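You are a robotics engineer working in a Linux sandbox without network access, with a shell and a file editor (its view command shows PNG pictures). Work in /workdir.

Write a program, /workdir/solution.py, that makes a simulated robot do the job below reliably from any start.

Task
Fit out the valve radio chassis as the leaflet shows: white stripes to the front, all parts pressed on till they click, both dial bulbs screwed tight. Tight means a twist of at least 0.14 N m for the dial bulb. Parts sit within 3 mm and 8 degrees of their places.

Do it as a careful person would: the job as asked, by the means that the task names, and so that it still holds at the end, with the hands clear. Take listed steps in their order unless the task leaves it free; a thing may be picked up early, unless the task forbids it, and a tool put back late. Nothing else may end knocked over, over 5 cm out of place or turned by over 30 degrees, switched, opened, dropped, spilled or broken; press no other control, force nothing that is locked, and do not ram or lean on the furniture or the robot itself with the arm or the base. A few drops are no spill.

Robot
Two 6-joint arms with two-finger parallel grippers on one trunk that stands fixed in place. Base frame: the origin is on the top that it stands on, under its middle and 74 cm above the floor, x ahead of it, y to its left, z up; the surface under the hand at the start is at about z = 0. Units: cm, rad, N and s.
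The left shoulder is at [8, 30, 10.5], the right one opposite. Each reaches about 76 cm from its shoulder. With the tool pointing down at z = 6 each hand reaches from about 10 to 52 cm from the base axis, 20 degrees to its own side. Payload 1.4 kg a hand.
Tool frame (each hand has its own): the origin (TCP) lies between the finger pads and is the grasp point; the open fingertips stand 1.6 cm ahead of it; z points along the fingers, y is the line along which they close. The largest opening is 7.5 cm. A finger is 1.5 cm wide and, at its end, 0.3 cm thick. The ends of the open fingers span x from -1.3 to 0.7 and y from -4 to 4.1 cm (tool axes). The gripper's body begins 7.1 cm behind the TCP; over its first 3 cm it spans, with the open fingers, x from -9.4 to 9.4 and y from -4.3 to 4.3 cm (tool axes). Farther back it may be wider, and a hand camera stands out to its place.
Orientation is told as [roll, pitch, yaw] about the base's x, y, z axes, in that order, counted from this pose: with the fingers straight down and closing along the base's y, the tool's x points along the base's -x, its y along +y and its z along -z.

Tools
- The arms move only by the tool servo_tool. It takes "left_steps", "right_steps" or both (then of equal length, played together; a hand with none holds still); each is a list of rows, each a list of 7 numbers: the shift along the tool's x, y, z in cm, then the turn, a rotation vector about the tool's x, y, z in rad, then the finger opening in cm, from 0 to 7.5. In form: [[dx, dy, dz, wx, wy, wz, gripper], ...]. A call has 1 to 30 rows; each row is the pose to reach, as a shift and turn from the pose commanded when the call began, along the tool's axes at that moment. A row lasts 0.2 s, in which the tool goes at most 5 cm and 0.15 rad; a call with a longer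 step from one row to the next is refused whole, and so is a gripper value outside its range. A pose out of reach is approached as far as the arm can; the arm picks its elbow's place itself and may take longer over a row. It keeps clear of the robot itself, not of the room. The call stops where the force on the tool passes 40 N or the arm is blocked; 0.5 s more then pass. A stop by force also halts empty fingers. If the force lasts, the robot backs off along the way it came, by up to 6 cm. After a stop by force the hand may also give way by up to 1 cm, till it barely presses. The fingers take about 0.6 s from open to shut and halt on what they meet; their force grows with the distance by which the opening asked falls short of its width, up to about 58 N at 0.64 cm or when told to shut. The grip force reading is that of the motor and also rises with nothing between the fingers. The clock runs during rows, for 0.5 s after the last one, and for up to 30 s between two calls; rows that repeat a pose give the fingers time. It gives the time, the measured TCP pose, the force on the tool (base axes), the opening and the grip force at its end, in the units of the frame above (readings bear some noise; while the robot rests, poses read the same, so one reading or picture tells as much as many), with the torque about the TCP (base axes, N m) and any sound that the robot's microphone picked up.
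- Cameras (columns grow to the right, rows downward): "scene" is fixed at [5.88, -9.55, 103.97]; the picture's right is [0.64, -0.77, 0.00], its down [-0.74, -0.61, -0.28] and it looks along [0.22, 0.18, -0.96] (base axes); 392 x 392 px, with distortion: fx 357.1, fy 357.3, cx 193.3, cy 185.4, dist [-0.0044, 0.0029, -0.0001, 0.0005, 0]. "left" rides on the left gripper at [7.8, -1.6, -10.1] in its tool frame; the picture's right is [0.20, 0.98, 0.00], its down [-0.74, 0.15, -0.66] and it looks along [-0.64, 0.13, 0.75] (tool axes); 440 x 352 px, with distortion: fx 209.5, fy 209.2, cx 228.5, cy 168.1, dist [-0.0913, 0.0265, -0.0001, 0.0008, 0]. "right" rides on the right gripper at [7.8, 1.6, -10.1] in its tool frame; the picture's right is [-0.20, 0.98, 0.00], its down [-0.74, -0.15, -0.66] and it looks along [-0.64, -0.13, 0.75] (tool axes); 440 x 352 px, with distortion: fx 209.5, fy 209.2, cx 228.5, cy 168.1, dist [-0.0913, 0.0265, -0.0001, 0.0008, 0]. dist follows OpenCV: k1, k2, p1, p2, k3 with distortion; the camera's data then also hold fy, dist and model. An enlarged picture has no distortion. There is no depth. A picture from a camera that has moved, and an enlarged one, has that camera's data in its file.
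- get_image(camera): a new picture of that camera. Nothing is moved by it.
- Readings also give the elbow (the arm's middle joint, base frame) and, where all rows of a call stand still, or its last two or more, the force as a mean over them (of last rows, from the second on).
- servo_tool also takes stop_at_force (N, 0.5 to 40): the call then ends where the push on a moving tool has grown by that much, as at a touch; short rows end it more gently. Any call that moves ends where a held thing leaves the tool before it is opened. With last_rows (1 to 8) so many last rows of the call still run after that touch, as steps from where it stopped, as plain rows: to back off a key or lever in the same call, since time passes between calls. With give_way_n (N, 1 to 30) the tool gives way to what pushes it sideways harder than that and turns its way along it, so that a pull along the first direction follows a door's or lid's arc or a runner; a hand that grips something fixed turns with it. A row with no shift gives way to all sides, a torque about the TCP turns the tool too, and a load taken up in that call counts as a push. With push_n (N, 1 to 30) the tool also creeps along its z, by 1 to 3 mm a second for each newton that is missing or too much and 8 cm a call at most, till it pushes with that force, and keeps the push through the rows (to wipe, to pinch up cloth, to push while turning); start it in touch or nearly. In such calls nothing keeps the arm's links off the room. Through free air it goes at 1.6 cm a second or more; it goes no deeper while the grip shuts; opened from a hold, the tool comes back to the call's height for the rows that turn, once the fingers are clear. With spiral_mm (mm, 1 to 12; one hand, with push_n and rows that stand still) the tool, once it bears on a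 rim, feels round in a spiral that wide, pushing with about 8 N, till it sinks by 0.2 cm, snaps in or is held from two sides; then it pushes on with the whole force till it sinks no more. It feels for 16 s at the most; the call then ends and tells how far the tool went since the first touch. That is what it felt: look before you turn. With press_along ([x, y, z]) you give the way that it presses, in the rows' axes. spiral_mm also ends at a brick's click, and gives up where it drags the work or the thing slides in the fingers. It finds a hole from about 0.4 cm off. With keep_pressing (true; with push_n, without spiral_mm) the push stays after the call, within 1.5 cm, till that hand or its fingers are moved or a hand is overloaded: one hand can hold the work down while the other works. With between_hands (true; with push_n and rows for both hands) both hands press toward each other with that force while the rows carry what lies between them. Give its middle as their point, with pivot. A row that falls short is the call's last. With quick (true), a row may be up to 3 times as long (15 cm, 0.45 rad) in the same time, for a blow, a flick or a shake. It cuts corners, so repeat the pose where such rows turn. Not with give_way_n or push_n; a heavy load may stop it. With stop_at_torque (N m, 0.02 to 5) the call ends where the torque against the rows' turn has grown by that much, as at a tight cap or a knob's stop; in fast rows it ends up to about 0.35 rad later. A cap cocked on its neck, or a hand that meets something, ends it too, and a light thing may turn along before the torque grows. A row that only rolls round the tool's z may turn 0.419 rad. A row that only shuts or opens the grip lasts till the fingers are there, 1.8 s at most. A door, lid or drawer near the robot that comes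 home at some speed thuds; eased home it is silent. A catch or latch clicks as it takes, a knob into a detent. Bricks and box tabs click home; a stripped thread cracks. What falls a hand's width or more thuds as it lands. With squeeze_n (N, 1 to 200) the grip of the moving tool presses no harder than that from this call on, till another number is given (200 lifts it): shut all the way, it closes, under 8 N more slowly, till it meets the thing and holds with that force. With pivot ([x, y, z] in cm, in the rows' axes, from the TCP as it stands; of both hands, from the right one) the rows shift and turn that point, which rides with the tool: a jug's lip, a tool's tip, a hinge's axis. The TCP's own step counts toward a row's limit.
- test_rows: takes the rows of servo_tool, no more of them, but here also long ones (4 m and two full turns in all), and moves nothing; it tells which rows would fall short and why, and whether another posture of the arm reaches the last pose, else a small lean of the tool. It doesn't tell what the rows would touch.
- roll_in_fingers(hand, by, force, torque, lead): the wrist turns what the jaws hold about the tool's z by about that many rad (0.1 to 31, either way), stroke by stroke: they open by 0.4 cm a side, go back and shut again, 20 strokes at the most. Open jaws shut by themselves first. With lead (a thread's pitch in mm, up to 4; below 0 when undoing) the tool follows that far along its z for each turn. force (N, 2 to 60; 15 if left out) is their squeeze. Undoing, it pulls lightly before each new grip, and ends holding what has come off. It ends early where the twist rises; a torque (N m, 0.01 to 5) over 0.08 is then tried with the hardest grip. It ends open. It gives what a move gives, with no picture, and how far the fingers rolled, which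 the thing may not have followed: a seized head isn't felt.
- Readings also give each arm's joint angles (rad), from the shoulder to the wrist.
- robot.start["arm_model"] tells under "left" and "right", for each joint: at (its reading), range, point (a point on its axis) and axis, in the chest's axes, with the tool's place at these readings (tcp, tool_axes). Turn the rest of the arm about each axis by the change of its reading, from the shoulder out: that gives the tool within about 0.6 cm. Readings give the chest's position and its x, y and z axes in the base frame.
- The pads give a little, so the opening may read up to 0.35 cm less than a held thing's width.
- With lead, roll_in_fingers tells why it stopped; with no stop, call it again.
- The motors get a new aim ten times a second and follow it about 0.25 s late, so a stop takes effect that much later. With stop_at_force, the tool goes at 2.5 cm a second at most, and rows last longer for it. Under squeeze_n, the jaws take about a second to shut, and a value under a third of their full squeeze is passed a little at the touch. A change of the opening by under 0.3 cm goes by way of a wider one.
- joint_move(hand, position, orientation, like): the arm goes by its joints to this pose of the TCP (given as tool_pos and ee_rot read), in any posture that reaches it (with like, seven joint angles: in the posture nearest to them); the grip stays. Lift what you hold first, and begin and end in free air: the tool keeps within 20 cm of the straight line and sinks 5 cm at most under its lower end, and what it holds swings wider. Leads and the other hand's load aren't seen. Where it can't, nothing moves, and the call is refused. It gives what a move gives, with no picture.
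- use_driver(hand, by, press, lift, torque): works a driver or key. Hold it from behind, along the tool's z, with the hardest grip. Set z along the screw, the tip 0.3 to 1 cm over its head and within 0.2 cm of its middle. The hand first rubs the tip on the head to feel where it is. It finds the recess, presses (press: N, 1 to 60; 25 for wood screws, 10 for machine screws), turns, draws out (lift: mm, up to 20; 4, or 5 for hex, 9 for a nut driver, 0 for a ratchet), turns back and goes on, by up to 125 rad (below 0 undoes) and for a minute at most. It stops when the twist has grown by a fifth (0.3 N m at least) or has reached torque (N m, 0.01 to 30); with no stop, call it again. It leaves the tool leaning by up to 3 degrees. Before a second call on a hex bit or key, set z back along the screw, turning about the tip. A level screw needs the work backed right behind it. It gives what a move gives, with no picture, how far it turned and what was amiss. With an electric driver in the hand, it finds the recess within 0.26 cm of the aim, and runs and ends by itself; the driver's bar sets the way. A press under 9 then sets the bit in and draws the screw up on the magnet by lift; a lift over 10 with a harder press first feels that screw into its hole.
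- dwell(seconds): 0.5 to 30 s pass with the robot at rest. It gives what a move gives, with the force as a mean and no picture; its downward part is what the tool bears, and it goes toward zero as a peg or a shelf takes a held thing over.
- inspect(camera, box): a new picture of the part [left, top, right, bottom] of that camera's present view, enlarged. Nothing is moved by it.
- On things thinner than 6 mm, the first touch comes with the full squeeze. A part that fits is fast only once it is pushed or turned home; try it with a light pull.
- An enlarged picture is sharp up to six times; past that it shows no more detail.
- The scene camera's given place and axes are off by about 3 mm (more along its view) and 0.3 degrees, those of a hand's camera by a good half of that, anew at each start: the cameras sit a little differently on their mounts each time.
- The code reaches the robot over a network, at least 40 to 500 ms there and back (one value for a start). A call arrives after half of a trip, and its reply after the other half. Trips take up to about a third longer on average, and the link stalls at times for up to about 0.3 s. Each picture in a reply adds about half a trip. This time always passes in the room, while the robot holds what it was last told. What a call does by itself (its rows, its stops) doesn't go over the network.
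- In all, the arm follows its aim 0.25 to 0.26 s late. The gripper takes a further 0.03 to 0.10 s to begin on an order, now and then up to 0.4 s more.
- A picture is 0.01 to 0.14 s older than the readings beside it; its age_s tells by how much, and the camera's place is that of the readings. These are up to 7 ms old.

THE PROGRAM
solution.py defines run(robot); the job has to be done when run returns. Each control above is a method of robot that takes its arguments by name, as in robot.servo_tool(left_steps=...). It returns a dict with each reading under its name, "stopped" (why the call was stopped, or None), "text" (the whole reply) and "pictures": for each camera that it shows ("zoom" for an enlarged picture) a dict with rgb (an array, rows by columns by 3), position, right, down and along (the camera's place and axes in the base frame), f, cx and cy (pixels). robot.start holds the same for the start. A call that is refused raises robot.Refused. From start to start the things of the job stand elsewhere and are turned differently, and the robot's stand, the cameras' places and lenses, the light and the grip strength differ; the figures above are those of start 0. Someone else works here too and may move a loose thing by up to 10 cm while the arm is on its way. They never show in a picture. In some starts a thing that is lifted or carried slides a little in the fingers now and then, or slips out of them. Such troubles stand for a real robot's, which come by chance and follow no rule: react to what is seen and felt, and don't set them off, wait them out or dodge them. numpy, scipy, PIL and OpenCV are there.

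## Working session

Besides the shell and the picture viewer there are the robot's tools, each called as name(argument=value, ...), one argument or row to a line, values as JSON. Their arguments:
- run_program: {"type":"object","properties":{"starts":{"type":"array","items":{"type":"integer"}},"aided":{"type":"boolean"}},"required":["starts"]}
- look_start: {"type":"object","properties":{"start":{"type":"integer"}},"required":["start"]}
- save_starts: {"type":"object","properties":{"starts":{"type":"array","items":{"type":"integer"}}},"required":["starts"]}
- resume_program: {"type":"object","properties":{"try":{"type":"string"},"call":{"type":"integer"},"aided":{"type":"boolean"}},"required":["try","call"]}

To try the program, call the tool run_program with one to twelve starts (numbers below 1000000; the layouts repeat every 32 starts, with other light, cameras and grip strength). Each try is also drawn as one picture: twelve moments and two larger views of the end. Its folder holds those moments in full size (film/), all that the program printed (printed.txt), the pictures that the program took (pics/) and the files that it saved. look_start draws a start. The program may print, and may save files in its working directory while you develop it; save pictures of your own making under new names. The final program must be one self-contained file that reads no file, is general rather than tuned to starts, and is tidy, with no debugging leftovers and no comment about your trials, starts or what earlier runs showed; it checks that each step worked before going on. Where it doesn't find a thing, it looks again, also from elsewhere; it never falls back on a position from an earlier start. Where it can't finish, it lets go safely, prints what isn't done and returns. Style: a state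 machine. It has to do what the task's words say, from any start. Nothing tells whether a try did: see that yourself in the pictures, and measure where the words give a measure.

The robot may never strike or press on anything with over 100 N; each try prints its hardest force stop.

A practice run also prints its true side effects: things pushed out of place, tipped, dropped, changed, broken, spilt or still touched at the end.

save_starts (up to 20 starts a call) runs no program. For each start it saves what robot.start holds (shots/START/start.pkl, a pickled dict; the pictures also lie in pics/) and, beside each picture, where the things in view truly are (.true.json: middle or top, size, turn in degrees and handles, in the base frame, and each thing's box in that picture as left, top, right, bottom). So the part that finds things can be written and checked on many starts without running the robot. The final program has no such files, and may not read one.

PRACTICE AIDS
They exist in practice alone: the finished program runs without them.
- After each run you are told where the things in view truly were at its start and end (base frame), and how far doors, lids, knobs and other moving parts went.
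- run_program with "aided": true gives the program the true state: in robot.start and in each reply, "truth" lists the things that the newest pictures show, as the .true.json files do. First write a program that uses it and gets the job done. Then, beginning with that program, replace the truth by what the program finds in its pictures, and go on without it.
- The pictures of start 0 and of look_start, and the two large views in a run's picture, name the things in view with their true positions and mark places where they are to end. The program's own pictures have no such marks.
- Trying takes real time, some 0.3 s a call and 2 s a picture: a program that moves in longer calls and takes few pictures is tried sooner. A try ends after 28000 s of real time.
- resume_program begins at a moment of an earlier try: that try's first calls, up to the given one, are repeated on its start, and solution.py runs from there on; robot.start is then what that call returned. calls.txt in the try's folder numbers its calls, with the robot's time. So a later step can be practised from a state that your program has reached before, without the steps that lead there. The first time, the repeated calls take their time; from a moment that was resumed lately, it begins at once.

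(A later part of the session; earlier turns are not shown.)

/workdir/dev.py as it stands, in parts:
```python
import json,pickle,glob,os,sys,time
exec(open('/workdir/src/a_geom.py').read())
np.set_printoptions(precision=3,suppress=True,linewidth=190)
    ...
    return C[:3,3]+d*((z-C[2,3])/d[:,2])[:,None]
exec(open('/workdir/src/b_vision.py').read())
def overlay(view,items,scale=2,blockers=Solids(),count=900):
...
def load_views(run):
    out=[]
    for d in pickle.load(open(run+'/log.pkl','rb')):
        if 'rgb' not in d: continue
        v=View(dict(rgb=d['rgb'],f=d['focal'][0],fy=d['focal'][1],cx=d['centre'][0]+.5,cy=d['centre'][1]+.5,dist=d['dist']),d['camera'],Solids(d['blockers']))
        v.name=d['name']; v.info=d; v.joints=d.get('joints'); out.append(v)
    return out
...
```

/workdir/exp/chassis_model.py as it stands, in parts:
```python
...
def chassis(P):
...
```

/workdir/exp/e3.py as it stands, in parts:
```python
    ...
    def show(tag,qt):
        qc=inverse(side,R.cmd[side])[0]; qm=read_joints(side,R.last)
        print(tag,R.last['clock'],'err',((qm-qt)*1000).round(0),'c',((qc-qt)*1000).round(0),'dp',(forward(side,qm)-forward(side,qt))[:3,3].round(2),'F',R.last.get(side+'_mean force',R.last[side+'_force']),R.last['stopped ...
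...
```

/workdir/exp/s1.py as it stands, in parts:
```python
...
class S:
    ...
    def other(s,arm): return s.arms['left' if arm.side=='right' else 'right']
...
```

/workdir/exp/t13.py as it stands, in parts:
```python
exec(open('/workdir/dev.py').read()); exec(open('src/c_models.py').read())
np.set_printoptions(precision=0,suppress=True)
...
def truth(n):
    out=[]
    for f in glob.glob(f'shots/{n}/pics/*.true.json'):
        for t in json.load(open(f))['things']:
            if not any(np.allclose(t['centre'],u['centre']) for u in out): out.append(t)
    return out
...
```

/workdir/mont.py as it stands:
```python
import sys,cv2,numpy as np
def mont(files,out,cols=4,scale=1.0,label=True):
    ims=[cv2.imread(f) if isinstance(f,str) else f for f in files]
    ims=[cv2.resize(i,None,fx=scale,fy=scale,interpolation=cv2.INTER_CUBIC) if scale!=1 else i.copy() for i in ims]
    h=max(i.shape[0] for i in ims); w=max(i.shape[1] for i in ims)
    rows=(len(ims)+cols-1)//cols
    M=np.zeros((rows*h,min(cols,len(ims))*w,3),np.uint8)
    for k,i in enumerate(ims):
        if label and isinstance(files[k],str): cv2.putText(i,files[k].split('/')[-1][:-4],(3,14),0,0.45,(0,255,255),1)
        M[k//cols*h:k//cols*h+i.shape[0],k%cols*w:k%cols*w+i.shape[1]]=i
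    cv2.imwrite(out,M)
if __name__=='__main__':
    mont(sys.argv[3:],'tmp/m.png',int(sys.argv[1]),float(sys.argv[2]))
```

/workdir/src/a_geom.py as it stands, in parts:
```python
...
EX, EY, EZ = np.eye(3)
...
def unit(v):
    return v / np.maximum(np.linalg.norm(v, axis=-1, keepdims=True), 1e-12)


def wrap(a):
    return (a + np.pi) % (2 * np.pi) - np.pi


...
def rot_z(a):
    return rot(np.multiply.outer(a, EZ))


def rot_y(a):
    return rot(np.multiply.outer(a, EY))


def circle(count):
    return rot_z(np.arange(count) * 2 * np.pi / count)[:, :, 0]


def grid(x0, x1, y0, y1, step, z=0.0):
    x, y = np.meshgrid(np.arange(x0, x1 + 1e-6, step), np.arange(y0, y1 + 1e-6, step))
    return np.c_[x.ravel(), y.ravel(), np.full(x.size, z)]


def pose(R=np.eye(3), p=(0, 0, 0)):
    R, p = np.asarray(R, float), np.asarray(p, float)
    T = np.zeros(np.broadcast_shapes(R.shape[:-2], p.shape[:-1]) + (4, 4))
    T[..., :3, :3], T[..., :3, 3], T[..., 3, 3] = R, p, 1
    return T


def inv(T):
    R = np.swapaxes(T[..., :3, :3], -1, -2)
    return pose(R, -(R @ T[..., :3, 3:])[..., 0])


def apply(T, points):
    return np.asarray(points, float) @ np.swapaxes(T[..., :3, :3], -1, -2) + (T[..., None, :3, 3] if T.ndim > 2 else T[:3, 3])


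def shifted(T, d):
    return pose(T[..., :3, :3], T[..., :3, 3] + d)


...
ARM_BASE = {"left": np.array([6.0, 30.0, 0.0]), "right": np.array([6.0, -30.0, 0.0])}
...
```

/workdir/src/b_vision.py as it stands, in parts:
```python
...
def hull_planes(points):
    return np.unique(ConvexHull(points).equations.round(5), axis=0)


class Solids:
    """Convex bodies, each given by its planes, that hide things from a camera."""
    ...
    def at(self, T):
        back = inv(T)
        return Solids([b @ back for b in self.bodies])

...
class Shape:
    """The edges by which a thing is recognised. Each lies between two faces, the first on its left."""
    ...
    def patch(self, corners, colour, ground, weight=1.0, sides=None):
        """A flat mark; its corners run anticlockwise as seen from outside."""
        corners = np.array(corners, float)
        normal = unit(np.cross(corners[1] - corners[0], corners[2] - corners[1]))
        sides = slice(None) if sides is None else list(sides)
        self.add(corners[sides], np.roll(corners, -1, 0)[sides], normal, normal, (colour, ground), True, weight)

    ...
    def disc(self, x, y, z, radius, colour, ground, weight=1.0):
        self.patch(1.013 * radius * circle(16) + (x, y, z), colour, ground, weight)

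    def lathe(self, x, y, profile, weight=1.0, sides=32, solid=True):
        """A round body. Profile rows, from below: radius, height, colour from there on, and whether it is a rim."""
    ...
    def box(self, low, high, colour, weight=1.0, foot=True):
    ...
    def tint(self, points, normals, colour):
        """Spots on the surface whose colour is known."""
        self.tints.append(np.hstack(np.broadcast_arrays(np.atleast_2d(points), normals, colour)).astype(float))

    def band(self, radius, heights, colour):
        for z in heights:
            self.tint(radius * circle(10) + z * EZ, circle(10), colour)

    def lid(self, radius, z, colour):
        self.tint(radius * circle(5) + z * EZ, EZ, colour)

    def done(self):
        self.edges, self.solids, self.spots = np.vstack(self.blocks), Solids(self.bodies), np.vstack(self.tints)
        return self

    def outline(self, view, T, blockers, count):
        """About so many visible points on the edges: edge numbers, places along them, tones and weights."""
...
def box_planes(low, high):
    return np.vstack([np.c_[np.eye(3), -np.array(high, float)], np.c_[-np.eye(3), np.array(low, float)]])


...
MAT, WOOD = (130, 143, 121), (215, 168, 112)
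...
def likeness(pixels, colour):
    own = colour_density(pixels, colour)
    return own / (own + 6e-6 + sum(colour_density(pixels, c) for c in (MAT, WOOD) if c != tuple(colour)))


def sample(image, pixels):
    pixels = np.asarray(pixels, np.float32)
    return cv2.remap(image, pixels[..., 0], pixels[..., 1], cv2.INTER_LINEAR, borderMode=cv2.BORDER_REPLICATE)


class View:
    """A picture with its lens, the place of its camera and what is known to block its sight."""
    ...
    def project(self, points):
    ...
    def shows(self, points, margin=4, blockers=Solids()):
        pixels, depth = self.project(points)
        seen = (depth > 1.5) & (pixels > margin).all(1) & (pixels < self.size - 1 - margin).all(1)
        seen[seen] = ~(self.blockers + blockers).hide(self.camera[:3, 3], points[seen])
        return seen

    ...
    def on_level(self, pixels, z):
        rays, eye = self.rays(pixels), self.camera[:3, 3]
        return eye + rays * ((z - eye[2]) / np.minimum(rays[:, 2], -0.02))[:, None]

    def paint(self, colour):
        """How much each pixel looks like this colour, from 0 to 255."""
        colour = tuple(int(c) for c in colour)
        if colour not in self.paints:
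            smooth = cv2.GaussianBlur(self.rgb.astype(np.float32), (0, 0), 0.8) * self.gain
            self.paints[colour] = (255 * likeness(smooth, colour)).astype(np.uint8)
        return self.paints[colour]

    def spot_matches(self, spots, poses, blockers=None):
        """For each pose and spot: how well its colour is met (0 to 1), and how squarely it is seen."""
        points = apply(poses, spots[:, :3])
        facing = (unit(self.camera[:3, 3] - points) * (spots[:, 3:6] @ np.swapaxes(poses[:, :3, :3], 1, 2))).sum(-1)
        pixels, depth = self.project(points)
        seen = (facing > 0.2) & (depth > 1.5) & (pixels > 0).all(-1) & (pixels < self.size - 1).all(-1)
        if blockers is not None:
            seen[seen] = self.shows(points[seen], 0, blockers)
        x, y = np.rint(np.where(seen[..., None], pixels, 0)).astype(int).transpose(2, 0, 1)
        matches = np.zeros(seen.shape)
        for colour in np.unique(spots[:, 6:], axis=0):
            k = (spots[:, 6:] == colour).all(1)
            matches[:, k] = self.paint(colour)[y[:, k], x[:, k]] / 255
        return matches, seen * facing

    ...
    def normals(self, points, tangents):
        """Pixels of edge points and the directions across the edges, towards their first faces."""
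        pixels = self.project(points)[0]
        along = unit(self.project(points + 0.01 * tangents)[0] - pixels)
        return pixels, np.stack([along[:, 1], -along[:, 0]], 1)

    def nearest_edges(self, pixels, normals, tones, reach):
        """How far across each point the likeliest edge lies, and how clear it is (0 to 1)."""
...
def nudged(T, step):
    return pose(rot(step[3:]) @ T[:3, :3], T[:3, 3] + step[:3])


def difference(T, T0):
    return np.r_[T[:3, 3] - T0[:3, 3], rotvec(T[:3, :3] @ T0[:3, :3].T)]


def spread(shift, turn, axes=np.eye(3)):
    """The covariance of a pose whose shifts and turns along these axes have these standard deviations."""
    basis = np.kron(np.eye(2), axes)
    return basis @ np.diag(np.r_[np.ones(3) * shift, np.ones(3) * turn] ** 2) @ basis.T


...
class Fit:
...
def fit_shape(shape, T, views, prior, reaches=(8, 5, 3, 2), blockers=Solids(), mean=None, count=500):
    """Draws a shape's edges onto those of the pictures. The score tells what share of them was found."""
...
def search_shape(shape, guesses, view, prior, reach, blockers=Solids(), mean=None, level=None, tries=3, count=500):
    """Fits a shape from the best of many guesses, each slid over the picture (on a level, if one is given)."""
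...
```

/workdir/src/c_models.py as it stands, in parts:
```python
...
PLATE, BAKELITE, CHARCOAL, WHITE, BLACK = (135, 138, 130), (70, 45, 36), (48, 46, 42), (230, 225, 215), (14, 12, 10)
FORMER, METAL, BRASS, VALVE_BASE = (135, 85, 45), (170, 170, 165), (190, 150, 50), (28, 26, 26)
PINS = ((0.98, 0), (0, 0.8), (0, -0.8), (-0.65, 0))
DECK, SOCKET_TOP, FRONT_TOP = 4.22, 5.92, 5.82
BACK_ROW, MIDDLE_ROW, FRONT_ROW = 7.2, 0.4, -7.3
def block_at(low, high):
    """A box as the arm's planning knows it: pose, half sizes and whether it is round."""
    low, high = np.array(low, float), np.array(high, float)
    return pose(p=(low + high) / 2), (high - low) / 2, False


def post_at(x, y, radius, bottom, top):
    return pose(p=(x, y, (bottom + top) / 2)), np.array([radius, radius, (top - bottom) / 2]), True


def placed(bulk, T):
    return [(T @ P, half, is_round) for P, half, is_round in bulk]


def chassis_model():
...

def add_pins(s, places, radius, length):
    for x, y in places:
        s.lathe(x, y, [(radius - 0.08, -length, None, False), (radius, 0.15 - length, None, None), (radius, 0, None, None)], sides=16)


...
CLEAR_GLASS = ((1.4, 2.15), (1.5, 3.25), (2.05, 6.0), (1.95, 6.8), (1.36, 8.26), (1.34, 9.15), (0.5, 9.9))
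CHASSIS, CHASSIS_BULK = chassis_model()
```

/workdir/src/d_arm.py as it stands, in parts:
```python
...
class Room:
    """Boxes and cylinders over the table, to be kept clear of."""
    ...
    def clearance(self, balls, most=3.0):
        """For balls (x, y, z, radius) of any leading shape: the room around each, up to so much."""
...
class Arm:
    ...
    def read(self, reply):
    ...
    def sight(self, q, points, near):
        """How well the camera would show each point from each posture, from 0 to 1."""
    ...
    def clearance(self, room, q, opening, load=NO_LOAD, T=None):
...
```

```bash
cd /workdir && python3 - <<'EOF'
s=open('src/c_models.py').read()
head=s[:s.index('def add_pins')]
head=head.replace('''FORMER, METAL, BRASS, VALVE_BASE = (135, 85, 45), (170, 170, 165), (190, 150, 50), (28, 26, 26)
''','''FORMER, METAL, BRASS, VALVE_BASE = (150, 95, 50), (185, 185, 178), (190, 150, 50), (40, 37, 35)
ORANGE, PAPER, RUST = (232, 122, 55), (232, 220, 198), (125, 68, 35)
''').replace('DECK, SOCKET_TOP, FRONT_TOP = 4.22, 5.92, 5.82','BOARD_TOP, DECK, SOCKET_TOP, FRONT_TOP = 2.0, 4.22, 5.92, 5.82')
tail='''CHASSIS, CHASSIS_BULK = chassis_model()


class Furniture:
    """Something that stands by the chassis, about at `usual`. `top` is the half size and height of a flat top."""

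    def __init__(self, name, shape, bulk, usual, top=None):
        self.name, self.shape, self.bulk, self.usual, self.top = name, shape.done(), bulk, pose(p=usual), top


def add_ground(s, length, width, z, colour):
    """Spots just inside the edge of an oblong top, and on the mat just outside it."""
    edge = circle(32) / np.abs(circle(32)).max(1, keepdims=True)
    s.tint(edge * (length - 0.6, width - 0.6, 0) + z * EZ, EZ, colour)
    s.tint(edge * (length + 1.0, width + 1.0, 0), EZ, MAT)


def plank(name, usual, holes):
    s = Shape()
    s.box((-15.9, -6.7, 0), (15.9, 6.7, BOARD_TOP), WOOD)
    for x, y, radius in holes:
        s.disc(x, y, BOARD_TOP, radius, CHARCOAL, WOOD)
    add_ground(s, 15.9, 6.7, BOARD_TOP, WOOD)
    return Furniture(name, s, [block_at((-15.9, -6.7, 0), (15.9, 6.7, BOARD_TOP))], usual, (15.9, 6.7, BOARD_TOP))


def tray(usual):
    s, a, b, z = Shape(), 8.0, 6.5, 2.5
    s.patch([(a, 0.8 - b, z), (a, b - 0.8, z), (a - 0.8, b, z), (0.8 - a, b, z), (-a, b - 0.8, z), (-a, 0.8 - b, z),
             (0.8 - a, -b, z), (a - 0.8, -b, z)], ORANGE, MAT)
    s.bodies.append(box_planes((-a, -b, 0), (a, b, z)))
    add_ground(s, a, b, z, ORANGE)
    walls = [block_at((-a, y - 0.3, 0), (a, y + 0.3, z)) for y in (0.3 - b, b - 0.3)]
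    return Furniture("tray", s, walls + [block_at((x - 0.3, -b, 0), (x + 0.3, b, z)) for x in (0.3 - a, a - 0.3)], usual)


def speaker_basket(usual):
    s = Shape()
    s.lathe(0, 0, [(4.6, 0, RUST, False), (4.6, 0.25, RUST, False), (2.13, 2.6, RUST, None), (2.13, 4.13, RUST, True)])
    s.lid(1.5, 4.13, RUST)
    s.tint(4.2 * circle(12) + 0.5 * EZ, EZ, RUST)
    s.tint(5.3 * circle(12), EZ, MAT)
    return Furniture("speaker basket", s, [post_at(0, 0, r, 0, z) for r, z in ((4.6, 1.0), (3.7, 2.0), (2.6, 4.2))], usual)


def leaflet(usual):
    s, lean = Shape(), pose(rot_y(0.525))
    s.patch(apply(lean, [(0, 21.1, 0.5), (0, -21.1, 0.5), (0, -21.1, 30.6), (0, 21.1, 30.6)]), PAPER, None)
    s.bodies += [box_planes((0.05, -21.1, 0), (0.5, 21.1, 30.6)) @ inv(lean), box_planes((1.0, -21.1, 0), (15, 21.1, 0.5))]
    rim = [(0, y, 1.0) for y in range(-20, 21, 4)] + [(0, y, z) for y in (-20.6, 20.6) for z in range(2, 20, 3)]
    s.tint(apply(lean, rim), -lean[:3, 0], PAPER)
    s.tint([(-0.6, y, 0) for y in range(-20, 21, 4)] + [(x, y, 0) for y in (-22, 22) for x in range(0, 12, 2)], EZ, MAT)
    return Furniture("leaflet", s, placed([block_at((-0.05, -21.2, 0), (13, 21.2, 30.8))], lean), usual)


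BOARD = plank("board", (4.9, -25.7, 0), [(12.8, 3.5, 1.15), (12.8, -3.5, 1.15), (6.4, 3.5, 1.15)])
RACK = plank("rack", (0, 26.0, 0), [(12.8, -3.5, 0.5), (6.4, -3.5, 0.5)])
FURNITURE = [leaflet((23.5, 0, 0)), leaflet((23.9, -61.0, 0)), BOARD, RACK, tray((-1.5, -42.5, 0)), speaker_basket((14.6, -42.6, 0))]
SLOTS = np.array([(6.4 * k, y, BOARD_TOP) for k in range(-2, 3) for y in (3.5, -3.5)])


# ---------------------------------------------------------------- the parts
# A part's origin is the middle of its body's underside; z runs up its axis and -x through its stripe.
AZIMUTHS = 24
LYING = rot_y(np.pi / 2)


class Kind:
    """A kind of part: how it looks, how it may lie, and where it may be held."""

    def __init__(self, name, shape, colour, middle, profile, tail, heights, backs, turns=AZIMUTHS, entry=None, stripe=None):
        self.name, self.shape, self.colour, self.middle = name, shape.done(), colour, np.array([0, 0, middle])
        self.radius, self.top, self.tail = max(r for r, _ in profile), profile[-1][1], tail
        self.heights, self.backs, self.turns, self.entry = heights, backs, turns, entry or tail
        self.stripe = None if stripe is None else np.array([(*stripe, *WHITE)], float)
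        self.bulk = [post_at(0, 0, r, low, high) for (r, high), low in zip(profile, [-tail] + [z for _, z in profile])]
        levels = np.linspace(self.radius - tail, self.top - self.radius, 4)
        self.balls = np.array([(0, 0, z, self.radius) for z in levels])
        self.widths = np.full(2, 2 * self.radius)
        self.lying = pose(LYING, self.radius * EZ)
        self.stands = True

    def rests(self):
        """The ways it comes to rest on a level, each turned every way that looks different, its middle over the origin."""
        turns = pose(rot_z(np.arange(AZIMUTHS) * 2 * np.pi / AZIMUTHS))
        upright = turns[:AZIMUTHS // 2 if self.turns == 2 else 1]
        ways = [turns @ self.lying] + ([upright @ pose(p=self.tail * EZ)] if self.stands else [])
        return [shifted(T, -apply(T, self.middle)[..., 0, :] * (1, 1, 0)) for T in ways]


def add_pins(s, places, radius, length):
    for x, y in places:
        s.lathe(x, y, [(radius - 0.08, -length, None, False), (radius, 0.15 - length, None, None), (radius, 0, None, None)], sides=16)


def valve(name, colour, glass, height):
    s = Shape()
    s.lathe(0, 0, [(1.525, 0, VALVE_BASE, False), (1.525, 2.15, VALVE_BASE, True)])
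    s.lathe(0, 0, [(r, z, colour, False if k else None) for k, (r, z) in enumerate(glass)])
    s.patch([(-1.55, 0.18, 0.07), (-1.55, -0.18, 0.07), (-1.55, -0.18, 2.05), (-1.55, 0.18, 2.05)], WHITE, VALVE_BASE, 2.0)
    add_pins(s, PINS, 0.16, 1.5)
    radii, levels = np.array(glass).T
    s.band(1.525, [1.0], VALVE_BASE)
    for z in (4.0, 6.0, 7.5):
        s.band(np.interp(z, levels, radii), [z], colour or (115, 112, 98))
    s.lid(0.7, levels[-1] - 0.2, colour or (115, 112, 98))
    profile = [(1.1, 0), (1.6, 3.0), (radii.max(), levels[-1] - 1.0), (1.35, levels[-1])]
    return Kind(name, s, colour or VALVE_BASE, 6.0 if colour else 1.0, profile, 1.5, [height], [0, 0.5], 1, stripe=(-1.55, 0, 1.0, -1, 0, 0))


def coil(name, colour):
    s = Shape()
    s.lathe(0, 0, [(1.48, 0, FORMER, True), (1.48, 1.45, colour, None), (1.55, 1.5, colour, True), (1.55, 3.95, colour, True),
                   (1.48, 4.0, FORMER, None), (1.48, 4.5, FORMER, False), (1.38, 4.58, FORMER, False)])
    s.disc(0, 0, 4.6, 1.33, colour, FORMER)
    s.patch([(-1.42, -0.165, 4.62), (-0.47, -0.165, 4.62), (-0.47, 0.165, 4.62), (-1.42, 0.165, 4.62)], WHITE, colour, 2.0, (0, 1, 2))
    add_pins(s, PINS, 0.16, 1.5)
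    s.band(1.55, [2.0, 3.4], colour)
    s.band(1.48, [0.6], FORMER)
    s.lid(0.8, 4.6, colour)
    return Kind(name, s, colour, 3.0, [(1.1, 0), (1.55, 4.6)], 1.5, [3.2], [0, 0.5], 1, stripe=(-0.95, 0, 4.62, 0, 0, 1))


def capacitor(name, colour):
    s = Shape()
    s.lathe(0, 0, [(1.39, 0, None, True), (1.39, 0.47, None, None), (1.5, 0.52, METAL, True), (1.5, 1.4, colour, True),
                   (1.5, 6.0, METAL, True), (1.5, 6.65, None, False), (1.35, 6.8, None, True)])
    add_pins(s, [(0, 0)], 0.4, 1.5)
    s.band(1.5, [1.9, 3.7, 5.5], colour)
    s.band(1.5, [0.9], METAL)
    s.band(0.4, [-0.8], METAL)
    kind = Kind(name, s, colour, 3.7, [(0.4, 0), (1.5, 6.8)], 1.5, [4.2, 5.4], [0, 0.5])
    kind.stands = False
    return kind


def can(name):
    s = Shape()
    s.lathe(0, 0, [(2.2, 0, None, False), (2.2, 7.0, None, True), (2.02, 7.2, None, True)])
    s.lid(0.7, 7.2, WHITE)
    s.lid(1.8, 7.2, WHITE)
    s.band(2.2, [5.5], (150, 145, 130))
    return Kind(name, s, WHITE, 7.2, [(2.2, 7.2)], 0, [6.3], [0, 0.5], entry=6.3)


def knob(name, colour, radius):
    s = Shape()
    s.lathe(0, 0, [(radius, 0, colour, False), (radius, 1.8, colour, False), (radius - 0.1, 1.9, colour, True)])
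    s.band(radius, [0.9], colour)
    s.lid(0.7 * radius, 1.9, colour)
    kind = Kind(name, s, colour, 1.2, [(radius, 1.9)], 0, [1.0], [0.9, 1.15], entry=0.7)
    kind.balls = np.c_[(radius - 0.8) * circle(6) + 0.95 * EZ, np.full(6, 0.95)]
    return kind


def bulb(name, colour):
    s = Shape()
    s.lathe(0, 0, [(0.46, -0.9, None, False), (0.46, 0, None, None)], sides=16)
    s.lathe(0, 0, [(0.45, 0, None, False), (0.75, 0.45, None, False), (0.75, 1.6, None, False), (0.55, 2.08, None, False),
                   (0.2, 2.3, None, False)])
    s.band(0.75, [1.2], colour)
    s.lid(0.4, 2.15, colour)
    s.band(0.46, [-0.5], BRASS)
    kind = Kind(name, s, colour, 1.2, [(0.46, 0), (0.75, 2.3)], 0.9, [1.3], [0.8, 1.0, 1.2])
    kind.stands = False
    return kind


def block(name, colour):
    s = Shape()
    s.box((-0.8, -1.6, 0), (0.8, 1.6, 1.9), colour)
    add_pins(s, [(0, 0.96), (0, -0.96)], 0.2, 1.4)
    for side in (1, -1):
        s.tint([(0.8 * side, y, z) for y in (-1.1, 0, 1.1) for z in (0.45, 1.45)], side * EX, colour)
        s.tint([(0, 1.6 * side, z) for z in (0.5, 1.4)], side * EY, colour)
        s.tint([(0, y, 0.95 + 0.95 * side) for y in (-0.4, 0.4)], side * EZ, colour)
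    kind = Kind(name, s, colour, 0.95, [(1.8, 1.9)], 1.4, [0.8, 1.0], [0.95, 1.15, 1.35, 1.55], 2)
    kind.bulk = [block_at((-0.8, -1.6, 0), (0.8, 1.6, 1.9)), block_at((-0.2, -1.16, -1.4), (0.2, 1.16, 0))]
    kind.balls = np.array([(0, y, z, r) for y in (-0.96, 0.96) for z, r in ((0.95, 1.05), (-1.1, 0.3))])
    kind.widths, kind.lying, kind.stands = np.array([3.2, 1.6]), pose(LYING, 0.8 * EZ), False
    return kind


STRAIGHT_GLASS = ((1.44, 2.15), (1.70, 3.2), (1.70, 7.55), (1.14, 8.62), (0.37, 9.0))
RED_VALVE = valve("red valve", (165, 45, 38), STRAIGHT_GLASS, 6.8)
GOLD_VALVE = valve("gold valve", (175, 130, 55), STRAIGHT_GLASS, 6.8)
BLACK_VALVE = valve("black valve", (52, 49, 46), ((1.41, 2.15), (1.45, 3.2), (2.1, 6.65), (2.06, 7.7), (1.43, 8.97), (0.43, 9.4)), 7.4)
CLEAR_VALVE = valve("clear valve", None, ((1.4, 2.15), (1.5, 3.25), (2.05, 6.0), (1.95, 6.8), (1.36, 8.26), (1.34, 9.15), (0.5, 9.9)), 6.6)
GREEN_COIL, YELLOW_COIL = coil("green coil", (65, 140, 65)), coil("yellow coil", (225, 180, 45))
PURPLE_COIL, CAPACITOR = coil("purple coil", (125, 68, 145)), capacitor("capacitor", (65, 95, 160))
BROWN_KNOB, BLACK_KNOB = knob("brown knob", (72, 46, 36), 1.28), knob("black knob", (50, 48, 45), 1.88)
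ORANGE_BLOCK, CREAM_BLOCK = block("orange block", ORANGE), block("cream block", (230, 218, 175))
CAN, BULB = can("screening can"), bulb("dial bulb", (218, 202, 160))

# The leaflet's steps: each part's kind and where its origin goes on the chassis. Low parts come before tall neighbours.
STEPS = [[(BULB, (FRONT_ROW, 9.6, 6.0)), (BULB, (FRONT_ROW, -9.6, 6.0)),
          (ORANGE_BLOCK, (FRONT_ROW, 14.0, FRONT_TOP)), (CREAM_BLOCK, (FRONT_ROW, -14.0, FRONT_TOP)),
          (BROWN_KNOB, (FRONT_ROW, 4.9, 5.15)), (BROWN_KNOB, (FRONT_ROW, -4.9, 5.15)), (BLACK_KNOB, (FRONT_ROW, 0, 5.15))],
         [(CAPACITOR, (BACK_ROW, 1.0, SOCKET_TOP)), (CAPACITOR, (BACK_ROW, 7.2, SOCKET_TOP)),
          (PURPLE_COIL, (MIDDLE_ROW, -8.4, SOCKET_TOP)), (YELLOW_COIL, (MIDDLE_ROW, 2.8, SOCKET_TOP)),
          (GREEN_COIL, (MIDDLE_ROW, 14.0, SOCKET_TOP)),
          (BLACK_VALVE, (BACK_ROW, -5.6, SOCKET_TOP)), (CLEAR_VALVE, (BACK_ROW, 13.5, SOCKET_TOP))],
         [(CAN, (MIDDLE_ROW, -8.4, DECK)), (CAN, (MIDDLE_ROW, 2.8, DECK)), (CAN, (MIDDLE_ROW, 14.0, DECK)),
          (GOLD_VALVE, (MIDDLE_ROW, -14.0, SOCKET_TOP)), (RED_VALVE, (MIDDLE_ROW, -2.8, SOCKET_TOP)),
          (RED_VALVE, (MIDDLE_ROW, 8.4, SOCKET_TOP))]]
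KIT = [kind for step in STEPS for kind, _ in step]
IN_SLOTS = {RED_VALVE: RACK, GOLD_VALVE: RACK, BLACK_VALVE: RACK, CAN: RACK, CLEAR_VALVE: RACK, BULB: BOARD}
'''
open('src/c_models.py','w').write(head+tail)
EOF
cat > src/f_bench.py <<'EOF'


# ---------------------------------------------------------------- what is known of the bench
TRUNK = [post_at(0, 0, 5.2, 0, 8), post_at(0, 0, 3.5, 0, 90)]
ARM_PLATES = [block_at(base - (4.0, 10.0, 0), base + (4.0, 10.0, 0.4)) for base in ARM_BASE.values()]
ROBOT_SOLIDS = Solids([hull_planes(np.vstack([r * circle(8) + (x, y, z) for z in (0, top)]))
                       for x, y, r, top in ((0, 0, 5.2, 8), (0, 0, 2.5, 90), (6, 30, 4.5, 14), (6, -30, 4.5, 14))])


class Thing:
    def __init__(self, kind, T):
        self.kind, self.T, self.seat, self.stripe_seen = kind, T, None, False

    def middle(self):
        return apply(self.T, self.kind.middle)

    def ends(self):
        return apply(self.T, [(0, 0, -self.kind.tail), (0, 0, self.kind.top)])


class Bench:
    def __init__(self):
        self.chassis, self.furniture, self.parts, self.surveyed = None, [], [], False

    def things(self, skip=None):
        return [thing for thing in self.furniture + self.parts if thing is not skip]

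    def bulk(self, skip=None):
        bulk = TRUNK + ARM_PLATES + [piece for thing in self.things(skip) for piece in placed(thing.kind.bulk, thing.T)]
        if not self.surveyed:
            bulk.append(block_at((-40, -120, -20), (90, 120, 13)))
        if self.chassis is None:
            return bulk + [block_at((50, -120, 0), (90, 120, 30))]
        if not self.furniture:
            bulk += [piece for kind in FURNITURE for piece in placed(kind.bulk, self.chassis @ kind.usual)]
        beyond = [block_at((42, -120, 0), (60, 120, 90)), block_at((-16, -110, 0), (20, -51, 6)), block_at((-25, 39, 0), (42, 90, 3.5))]
        return bulk + placed(CHASSIS_BULK + beyond, self.chassis)

    def solids(self, skip=None, chassis=True):
        solids = ROBOT_SOLIDS + CHASSIS.solids.at(self.chassis) if chassis else ROBOT_SOLIDS
        return Solids(solids.bodies + [body for thing in self.things(skip) for body in thing.kind.shape.solids.at(thing.T).bodies])

    def level(self, points, rim=0.0):
        """The height of the ground at these points, with the tops taken so much wider than they are."""
        heights = np.zeros(len(points))
        for T, (length, width, z) in [(self.chassis, (10.4, 16.4, DECK))] + [(f.T, f.kind.top) for f in self.furniture if f.kind.top]:
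            heights[(np.abs(apply(inv(T), points)[:, :2]) < (length + rim, width + rim)).all(1)] = z
        return heights

    def within(self, points):
        """Whether points lie on the part of the mat where the kit is laid out."""
        x, y = apply(inv(self.chassis), points)[:, :2].T
        return (points[:, 0] > -9) & (x < 41) & (y > -53) & (y < 39)

    def cells(self, step):
        """Points all over the open bench."""
        cells = apply(self.chassis, grid(-40, 40, -51, 38, step, 1.0))
        cells[:, 2] += self.level(cells)
        taken = Room(TRUNK + [post_at(*base[:2], 6.0, 0, 14) for base in ARM_BASE.values()]
                     + [piece for f in FURNITURE[:2] for piece in placed([block_at((0, -21, 0), (30, 21, 9))], self.chassis @ f.usual)])
        return cells[self.within(cells) & (taken.clearance(np.c_[cells, np.zeros(len(cells))]) > 0)]

    def missing(self, kind):
        return KIT.count(kind) - sum(part.kind is kind for part in self.parts)


# ---------------------------------------------------------------- finding things in pictures
def spot_share(shape, poses, view, blockers=None):
    matches, weights = view.spot_matches(shape.spots, poses, blockers)
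    return (matches * weights).sum(1) / (weights.sum(1) + 1.0)


def seek_chassis(view):
    """The best match for the chassis anywhere before the robot."""
    places = grid(12, 44, -44, 60, 8)
    places = places[view.shows(places + DECK * EZ)]
    if not len(places):
        return Fit(np.eye(4))
    scale = view.focal[0] / np.linalg.norm(places - view.camera[:3, 3], axis=1).mean()
    guesses = [pose(rot_z(yaw), place) for place in places for yaw in (-0.15, -0.05, 0.05, 0.15)]
    fit = search_shape(CHASSIS, guesses, view, spread((9, 9, 0.3), (0.01, 0.01, 0.2)), np.clip(5 * scale, 15, 35), level=DECK, tries=6)
    fit.T = pose(rot_z(np.arctan2(fit.T[1, 0], fit.T[0, 0])), fit.T[:3, 3] * (1, 1, 0))
    return fit


def seek_furniture(kind, views, bench):
    """Where a piece of furniture stands: first by its colours, then by its edges."""
    T, rng, blockers = bench.chassis @ kind.usual, np.random.default_rng(0), bench.solids()
    seen = [view.spot_matches(kind.shape.spots, T[None], blockers)[1].sum() for view in views]
    views = [views[k] for k in np.argsort(seen)[::-1][:8]]
    for size in (4.0, 2.0, 1.0, 0.5):
        steps = np.vstack([np.zeros(3), size * rng.normal(size=(250, 3))])
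        poses = T @ pose(rot_z(0.02 * steps[:, 2]), steps * (1, 1, 0))
        matches, weights = np.concatenate([view.spot_matches(kind.shape.spots, poses, Solids()) for view in views], -1)
        T = poses[np.argmax((matches * weights).sum(1) / (weights.sum(1) + 10))]
    return fit_shape(kind.shape, T, views, spread((0.7, 0.7, 0.01), (0.001, 0.001, 0.02)), (8, 5, 3, 2), blockers, count=200).T


def hunches(kind, view, bench, blockers):
    """Poses at which a picture has the colours of such a part: for each of a few places, the likeliest ways to lie."""
    pixels = 2.0 * np.argwhere(view.paint(kind.colour)[::2, ::2] > 110)[:, ::-1]
    if not len(pixels):
        return []
    poses, ways = [], []
    for level in (0.0, BOARD_TOP, DECK):
        for way, rest in enumerate(kind.rests()):
            height = level + apply(rest[0], kind.middle)[2]
            points = np.unique(np.rint(view.on_level(pixels, height) / 0.5), axis=0) * 0.5 * (1, 1, 0) + height * EZ
            points = points[bench.within(points)]
            points = points[(bench.level(points, 0.5) == level) | (bench.level(points, -0.5) == level)]
            points = points[::len(points) // 1500 + 1]
            points = points[view.shows(points, 4, blockers)]
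            points = points[::len(points) // 300 + 1] * (1, 1, 0) + level * EZ
            poses.append(shifted(rest, points[:, None]).reshape(-1, 4, 4))
            ways.append(np.tile(100 * way + np.arange(len(rest)) // 6, len(points)))
    poses, ways = np.concatenate(poses), np.concatenate(ways)
    if not len(poses):
        return []
    middles = apply(poses, kind.middle)[:, 0]
    centres, depth = view.project(middles)
    size = (np.hypot(kind.radius, max(kind.middle[2], kind.top - kind.middle[2])) + 0.5) * view.focal[0] / depth
    halo = sample(view.paint(kind.colour), (centres[:, None] + size[:, None, None] * circle(12)[:, :2])[:32000]).mean(1) / 255
    scores = spot_share(kind.shape, poses[:32000], view) - 0.7 * halo
    groups = []
    while len(groups) < KIT.count(kind) + 2 and scores.max() > 0.25:
        near = np.linalg.norm(centres[:32000] - centres[np.argmax(scores)], axis=1) < size[np.argmax(scores)] * 0.8
        order = np.flatnonzero(near)[np.argsort(-scores[near])]
        firsts = order[np.sort(np.unique(ways[order], return_index=True)[1])]
        groups.append(poses[firsts[:4]])
        scores[near] = 0
    return groups


def resting(T, shift, tilt=0.02):
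    """The covariance of a part that rests on something, known to so many centimetres."""
    turn = 0.3 * shift if abs(T[2, 2]) < 0.9 else 0.6 * shift
    return spread((shift, shift, 0.1 + 3 * tilt), (tilt, tilt, turn))


def appraise(kind, T, view, blockers, prior, reaches=(5, 3, 2)):
    """Fits a part to a picture. The score counts its edges and its colours; `count` is the share of it in sight."""
    fit = fit_shape(kind.shape, T, [view], prior, reaches, blockers, count=150)
    matches, weights = view.spot_matches(kind.shape.spots, fit.T[None], blockers)
    facing = View.facing(view, kind.shape.spots, fit.T[None])
    fit.score *= (matches * weights).sum() / (weights.sum() + 0.3)
    fit.count = weights.sum() / (facing[facing > 0.2].sum() + 1e-6)
    return fit


def confirm(kind, guesses, views, blockers):
    """The guess that the pictures which show it best bear out most, with its score."""
    middle = apply(guesses[0], kind.middle)
    views = [view for view in views if view.shows(middle[None], 12, blockers)[0]]
    views = sorted(views, key=lambda view: np.linalg.norm(view.camera[:3, 3] - middle) ** 2 / (view.camera[2, 3] - middle[2]))[:3]
    best = Fit(guesses[0])
    for T in guesses:
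        fits = []
        for view in views:
            fits.append(appraise(kind, T, view, blockers, resting(T, 0.5)))
            if fits[0].score < 0.4 * best.score or fits[0].score < 0.05 and fits[0].count > 0.7:
                break
        weights = np.array([fit.count ** 2 for fit in fits])
        scores = np.array([fit.score for fit in fits])
        score = weights @ scores / (weights.sum() + 0.3)
        if score > best.score:
            steps = [difference(fit.T, T) for fit in fits]
            best = Fit(nudged(T, np.average(steps, 0, weights * scores ** 2)), score=score)
    return best


def stripe_turn(kind, T, views, blockers):
    """Turns a part about its axis to where the pictures show its stripe, or else to where they hide it. Tells which."""
    angles = np.arange(-36, 36) * np.pi / 36
    poses = T @ pose(rot_z(angles))
    evidence = np.zeros(len(angles))
    for view in views:
        points = apply(poses, kind.stripe[:, :3])[:, 0]
        weights = view.spot_matches(kind.stripe, poses, blockers)[1][:, 0]
        if (weights > 0.3).sum() > 8:
            light = sample(view.rgb, view.project(points)[0][None])[0].min(1).astype(float)
            ground = np.median(light[weights > 0.3])
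            sharpness = view.focal[0] / np.linalg.norm(view.camera[:3, 3] - T[:3, 3]) / 10
            evidence += np.clip((light - ground) / (15 + 0.35 * ground) - 0.6, -0.6, 3) * weights * min(sharpness, 2)
    evidence = np.convolve(np.tile(evidence, 3), [0.25, 0.5, 0.25], "same")[len(angles):-len(angles)]
    best = np.argmax(evidence - 0.02 * np.abs(angles))
    return poses[best], evidence[best] > 0.25


def seek_parts(kinds, views, bench, least=0.12):
    """Adds to the bench the missing parts of these kinds that the pictures show."""
    def take(found, least):
        for fit, kind in sorted(found, key=lambda pair: -pair[0].score):
            part = Thing(kind, fit.T)
            if fit.score > least and bench.missing(kind) > 0 and Room(bench.bulk_of(bench.parts)).clearance(np.r_[part.middle(), 0.0][None])[0] > 0.3:
                if kind.stripe is not None:
                    part.T, part.stripe_seen = stripe_turn(kind, part.T, views, bench.solids())
                part.score = fit.score
                bench.parts.append(part)

    slots = {f.kind: shifted(f.T @ pose(p=SLOTS), np.zeros(3)) for f in bench.furniture if f.kind.top}
    for kind in kinds:
        if kind in IN_SLOTS and bench.missing(kind):
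            blockers = bench.solids()
            take([(confirm(kind, [T], views, blockers), kind) for T in slots[IN_SLOTS[kind]]], least)
    for kind in kinds:
        found, blockers = [], bench.solids()
        for view in views if bench.missing(kind) else []:
            for guesses in hunches(kind, view, bench, blockers):
                middle = apply(guesses[0], kind.middle)
                if all(np.linalg.norm(apply(fit.T, kind.middle) - middle) > (1.5 if fit.score > least else 0.5) for fit, _ in found):
                    found.append((confirm(kind, guesses, views, blockers), kind))
        DEBUG(kind, found)
        take(found, least)
EOF
python3 - <<'EOF'
s=open('/workdir/src/b_vision.py').read()
s=s.replace('''        points = apply(poses, spots[:, :3])
        facing = (unit(self.camera[:3, 3] - points) * (spots[:, 3:6] @ np.swapaxes(poses[:, :3, :3], 1, 2))).sum(-1)
''','''        points, facing = apply(poses, spots[:, :3]), self.facing(spots, poses)
''')
s=s.replace('''    def spot_matches(self''','''    def facing(self, spots, poses):
        eyes = apply(inv(poses), self.camera[:3, 3])
        return (unit(eyes - spots[:, :3]) * spots[:, 3:6]).sum(-1)

    def spot_matches(self''')
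open('/workdir/src/b_vision.py','w').write(s)
s=open('/workdir/src/a_geom.py').read()
s=s.replace('''    return np.asarray(points, float) @ np.swapaxes(T[..., :3, :3], -1, -2) + (T[..., None, :3, 3] if T.ndim > 2 else T[:3, 3])''','''    """Moves points by a pose; many poses give a row of points for each."""
    if T.ndim > 2:
        return np.atleast_2d(points) @ np.swapaxes(T[..., :3, :3], -1, -2) + T[..., None, :3, 3]
    return np.asarray(points, float) @ T[:3, :3].T + T[:3, 3]''')
open('/workdir/src/a_geom.py','w').write(s)
s=open('/workdir/src/f_bench.py').read()
s=s.replace("Room(bench.bulk_of(bench.parts)).clearance(np.r_[part.middle(), 0.0][None])[0] > 0.3","bench.free_for(part)")
s=s.replace("View.facing(view, kind.shape.spots, fit.T[None])","view.facing(kind.shape.spots, fit.T[None])")
s=s.replace("shifted(f.T @ pose(p=SLOTS), np.zeros(3))","f.T @ pose(p=SLOTS)")
s=s.replace('''    def missing(self, kind):''','''    def free_for(self, part):
        others = Room(TRUNK + [piece for other in self.parts for piece in placed(other.kind.bulk, other.T)])
        return others.clearance(np.r_[part.ends().mean(0), 0.0][None])[0] > 0.3

    def missing(self, kind):''')
open('/workdir/src/f_bench.py','w').write(s)
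EOF
cat > exp/t15.py <<'EOF'
exec(open('/workdir/dev.py').read())
for f in 'c_models d_arm e_paths f_bench'.split(): exec(compile(open(f'src/{f}.py').read(),f,'exec'))
exec(open('exp/t13.py').read().split("if __name__")[0].split('\n',4)[4])
def DEBUG(kind,found):
    if found: print('    ',kind.name,len(found),' '.join('%.2f'%s for s in sorted([f.score for f,_ in found])[::-1][:5]))
def survey(run):
    V=load_views(run)[1:]; b=Bench(); b.chassis=V[-1].info['C']; t=time.time()
    P=b.cells(2); P=P[P[:,2]<1.5]*(1,1,0)
    for side in('left','right'):
        m=np.vstack([sample(v.rgb,v.project(P)[0][None])[0][v.shows(P,4,b.solids())] for v in V if v.info['side']==side]); m=m[likeness(m.astype(np.float32),MAT)>.3]
        for v in V:
            if v.info['side']==side: v.gain=(MAT/np.median(m,0)).astype(np.float32)
    for k in FURNITURE: b.furniture.append(Thing(k,seek_furniture(k,V,b)))
    print(run,'furniture %.1fs'%(time.time()-t),' '.join('%.1f,%.1f,%.0f'%(*D[:2,3],np.degrees(np.arctan2(D[1,0],D[0,0]))) for D in [inv(f.kind.usual)@inv(b.chassis)@f.T for f in b.furniture])); t=time.time()
    seek_parts([RED_VALVE,GOLD_VALVE,BLACK_VALVE,CAN,CLEAR_VALVE,BULB,CAPACITOR,PURPLE_COIL,YELLOW_COIL,GREEN_COIL,ORANGE_BLOCK,CREAM_BLOCK,BLACK_KNOB,BROWN_KNOB],V,b)
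    print('  parts %.1fs'%(time.time()-t),len(b.parts),'missing',[k.name for k in set(KIT) if b.missing(k)])
    return V,b
def check(n,b):
    tr=truth(n); ch=[t for t in tr if 'chassis' in t['name']][0]; M=b.chassis@inv(pose(rot_z(np.radians(ch['yaw']+90)),(*ch['centre'][:2],0))); out=[]
    for p in b.parts:
        c=apply(inv(M),p.ends().mean(0)); t=min(tr,key=lambda t:np.linalg.norm(t['centre']-c)); d=np.linalg.norm(t['centre']-c)
        s='%s %.2f'%(p.kind.name[:8],p.score)
        if d<2.5 and t['name'][-3:]==p.kind.name[-3:]:
            s+=' e%.1f'%d
            if (t['tilt']>45)!=(abs(p.T[2,2])<.7): s+=' WAY'
            if p.kind.stripe is not None and t['tilt']<10: s+=' y%.0f%s'%(np.degrees(wrap(np.arctan2(p.T[1,0],p.T[0,0])-np.radians(t['yaw']+90)-np.arctan2(M[1,0],M[0,0]))),'' if p.stripe_seen else '?')
        else: s+=' at %.0f,%.0f,%.1f'%tuple(c)
        out.append(s)
    print('  '+'; '.join(out))
if __name__=='__main__':
  for n in map(int,sys.argv[1:]):
    V,b=survey(f'runs/012_start{n}'); check(n,b)
    mont([overlay(v,[(t.kind.shape,t.T) for t in b.things()],1.5,count=250) for v in V[6:]],f'tmp/det{n}.png',4,0.75)
EOF
python3 exp/t15.py 7
```

```text
runs/012_start7 furniture 5.8s -0.3,-1.1,-1 -0.1,-0.6,0 -0.0,-0.0,-0 -0.0,-0.2,-1 -0.0,0.1,0 0.1,-0.3,1
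     capacitor 17 0.31 0.29 0.04 0.03 0.03
     purple coil 2 0.16 0.00
     yellow coil 6 0.26 0.26 0.09 0.03 0.02
     green coil 3 0.29 0.13 0.12
     orange block 11 0.04 0.04 0.03 0.03 0.02
     cream block 49 0.11 0.11 0.10 0.10 0.09
     black knob 36 0.27 0.26 0.21 0.20 0.19
     brown knob 49 0.51 0.38 0.23 0.19 0.19
  parts 37.4s 18 missing ['orange block', 'cream block']
  red valv 0.39 e0.3 y-2; red valv 0.29 at 23,42,5.7; gold val 0.19 e0.2 y-9; black va 0.40 e0.2 y33?; screenin 0.41 e0.2; screenin 0.40 at 17,42,5.6; screenin 0.16 e0.2; clear va 0.27 e0.2 y-3; dial bul 0.25 e0.2; dial bul 0.23 e0.1; capacito 0.31 e0.1; capacito 0.29 e0.2; purple c 0.16 e0.1 y-1; yellow c 0.26 e0.4 y-2; green co 0.29 e0.1; black kn 0.27 at 23,-2,6.1; brown kn 0.51 e0.1; brown kn 0.23 e0.4 WAY
```

```bash
cd /workdir && cat > exp/t16.py <<'EOF'
exec(open('/workdir/exp/t15.py').read().split("if __name__=='__main__':\n  for n in map")[0])
def crop(v,p,r=3.2,out=190):
    c,d=v.project(np.array([p],float)); h=r*v.focal[0]/d[0]; s=out/(2*h); M=np.array([[s,0,out/2-s*c[0,0]],[0,s,out/2-s*c[0,1]]])
    return cv2.warpAffine(v.rgb[:,:,::-1],M,(out,out),flags=cv2.INTER_CUBIC),M
def dots(im,M,v,shape,T,bl=Solids()):
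    i,a,t,w=shape.outline(v,T,bl,150)
    if len(i):
        l,tg=shape.points(i,a); px,n=v.normals(apply(T,l),tg@T[:3,:3].T); o,c=v.nearest_edges(px,n,t,2)
        for p,oo,cc in zip(px@M[:,:2].T+M[:,2],o,c): cv2.circle(im,tuple(np.rint(p*16).astype(int)),14,(0,255,0) if cc>0.2 and abs(oo)<1 else (0,0,255),-1,cv2.LINE_AA,4)
if __name__=='__main__':
    V=load_views('runs/012_start7')[1:]; C=V[-1].info['C']; ims=[]
    o=V[3].on_level([((1220-1188)/.9,25/.9)],.8)[0]; c=V[6].on_level([((486-396)/.9,(393-317)/.9)],.8)[0]
    for p in (o,c,apply(C,(7,-30,3)),apply(C,(-9,-20.5,3))):
        vs=sorted([v for v in V if v.shows(np.array([p]),8)[0]],key=lambda v:np.linalg.norm(v.camera[:3,3]-p))[:8]
        row=[crop(v,p)[0] for v in vs]; ims+=row+[row[0]*0]*(8-len(row))
    mont(ims,'tmp/m.png',8,1)
EOF
python3 exp/t16.py
```

```text
(no output)
```

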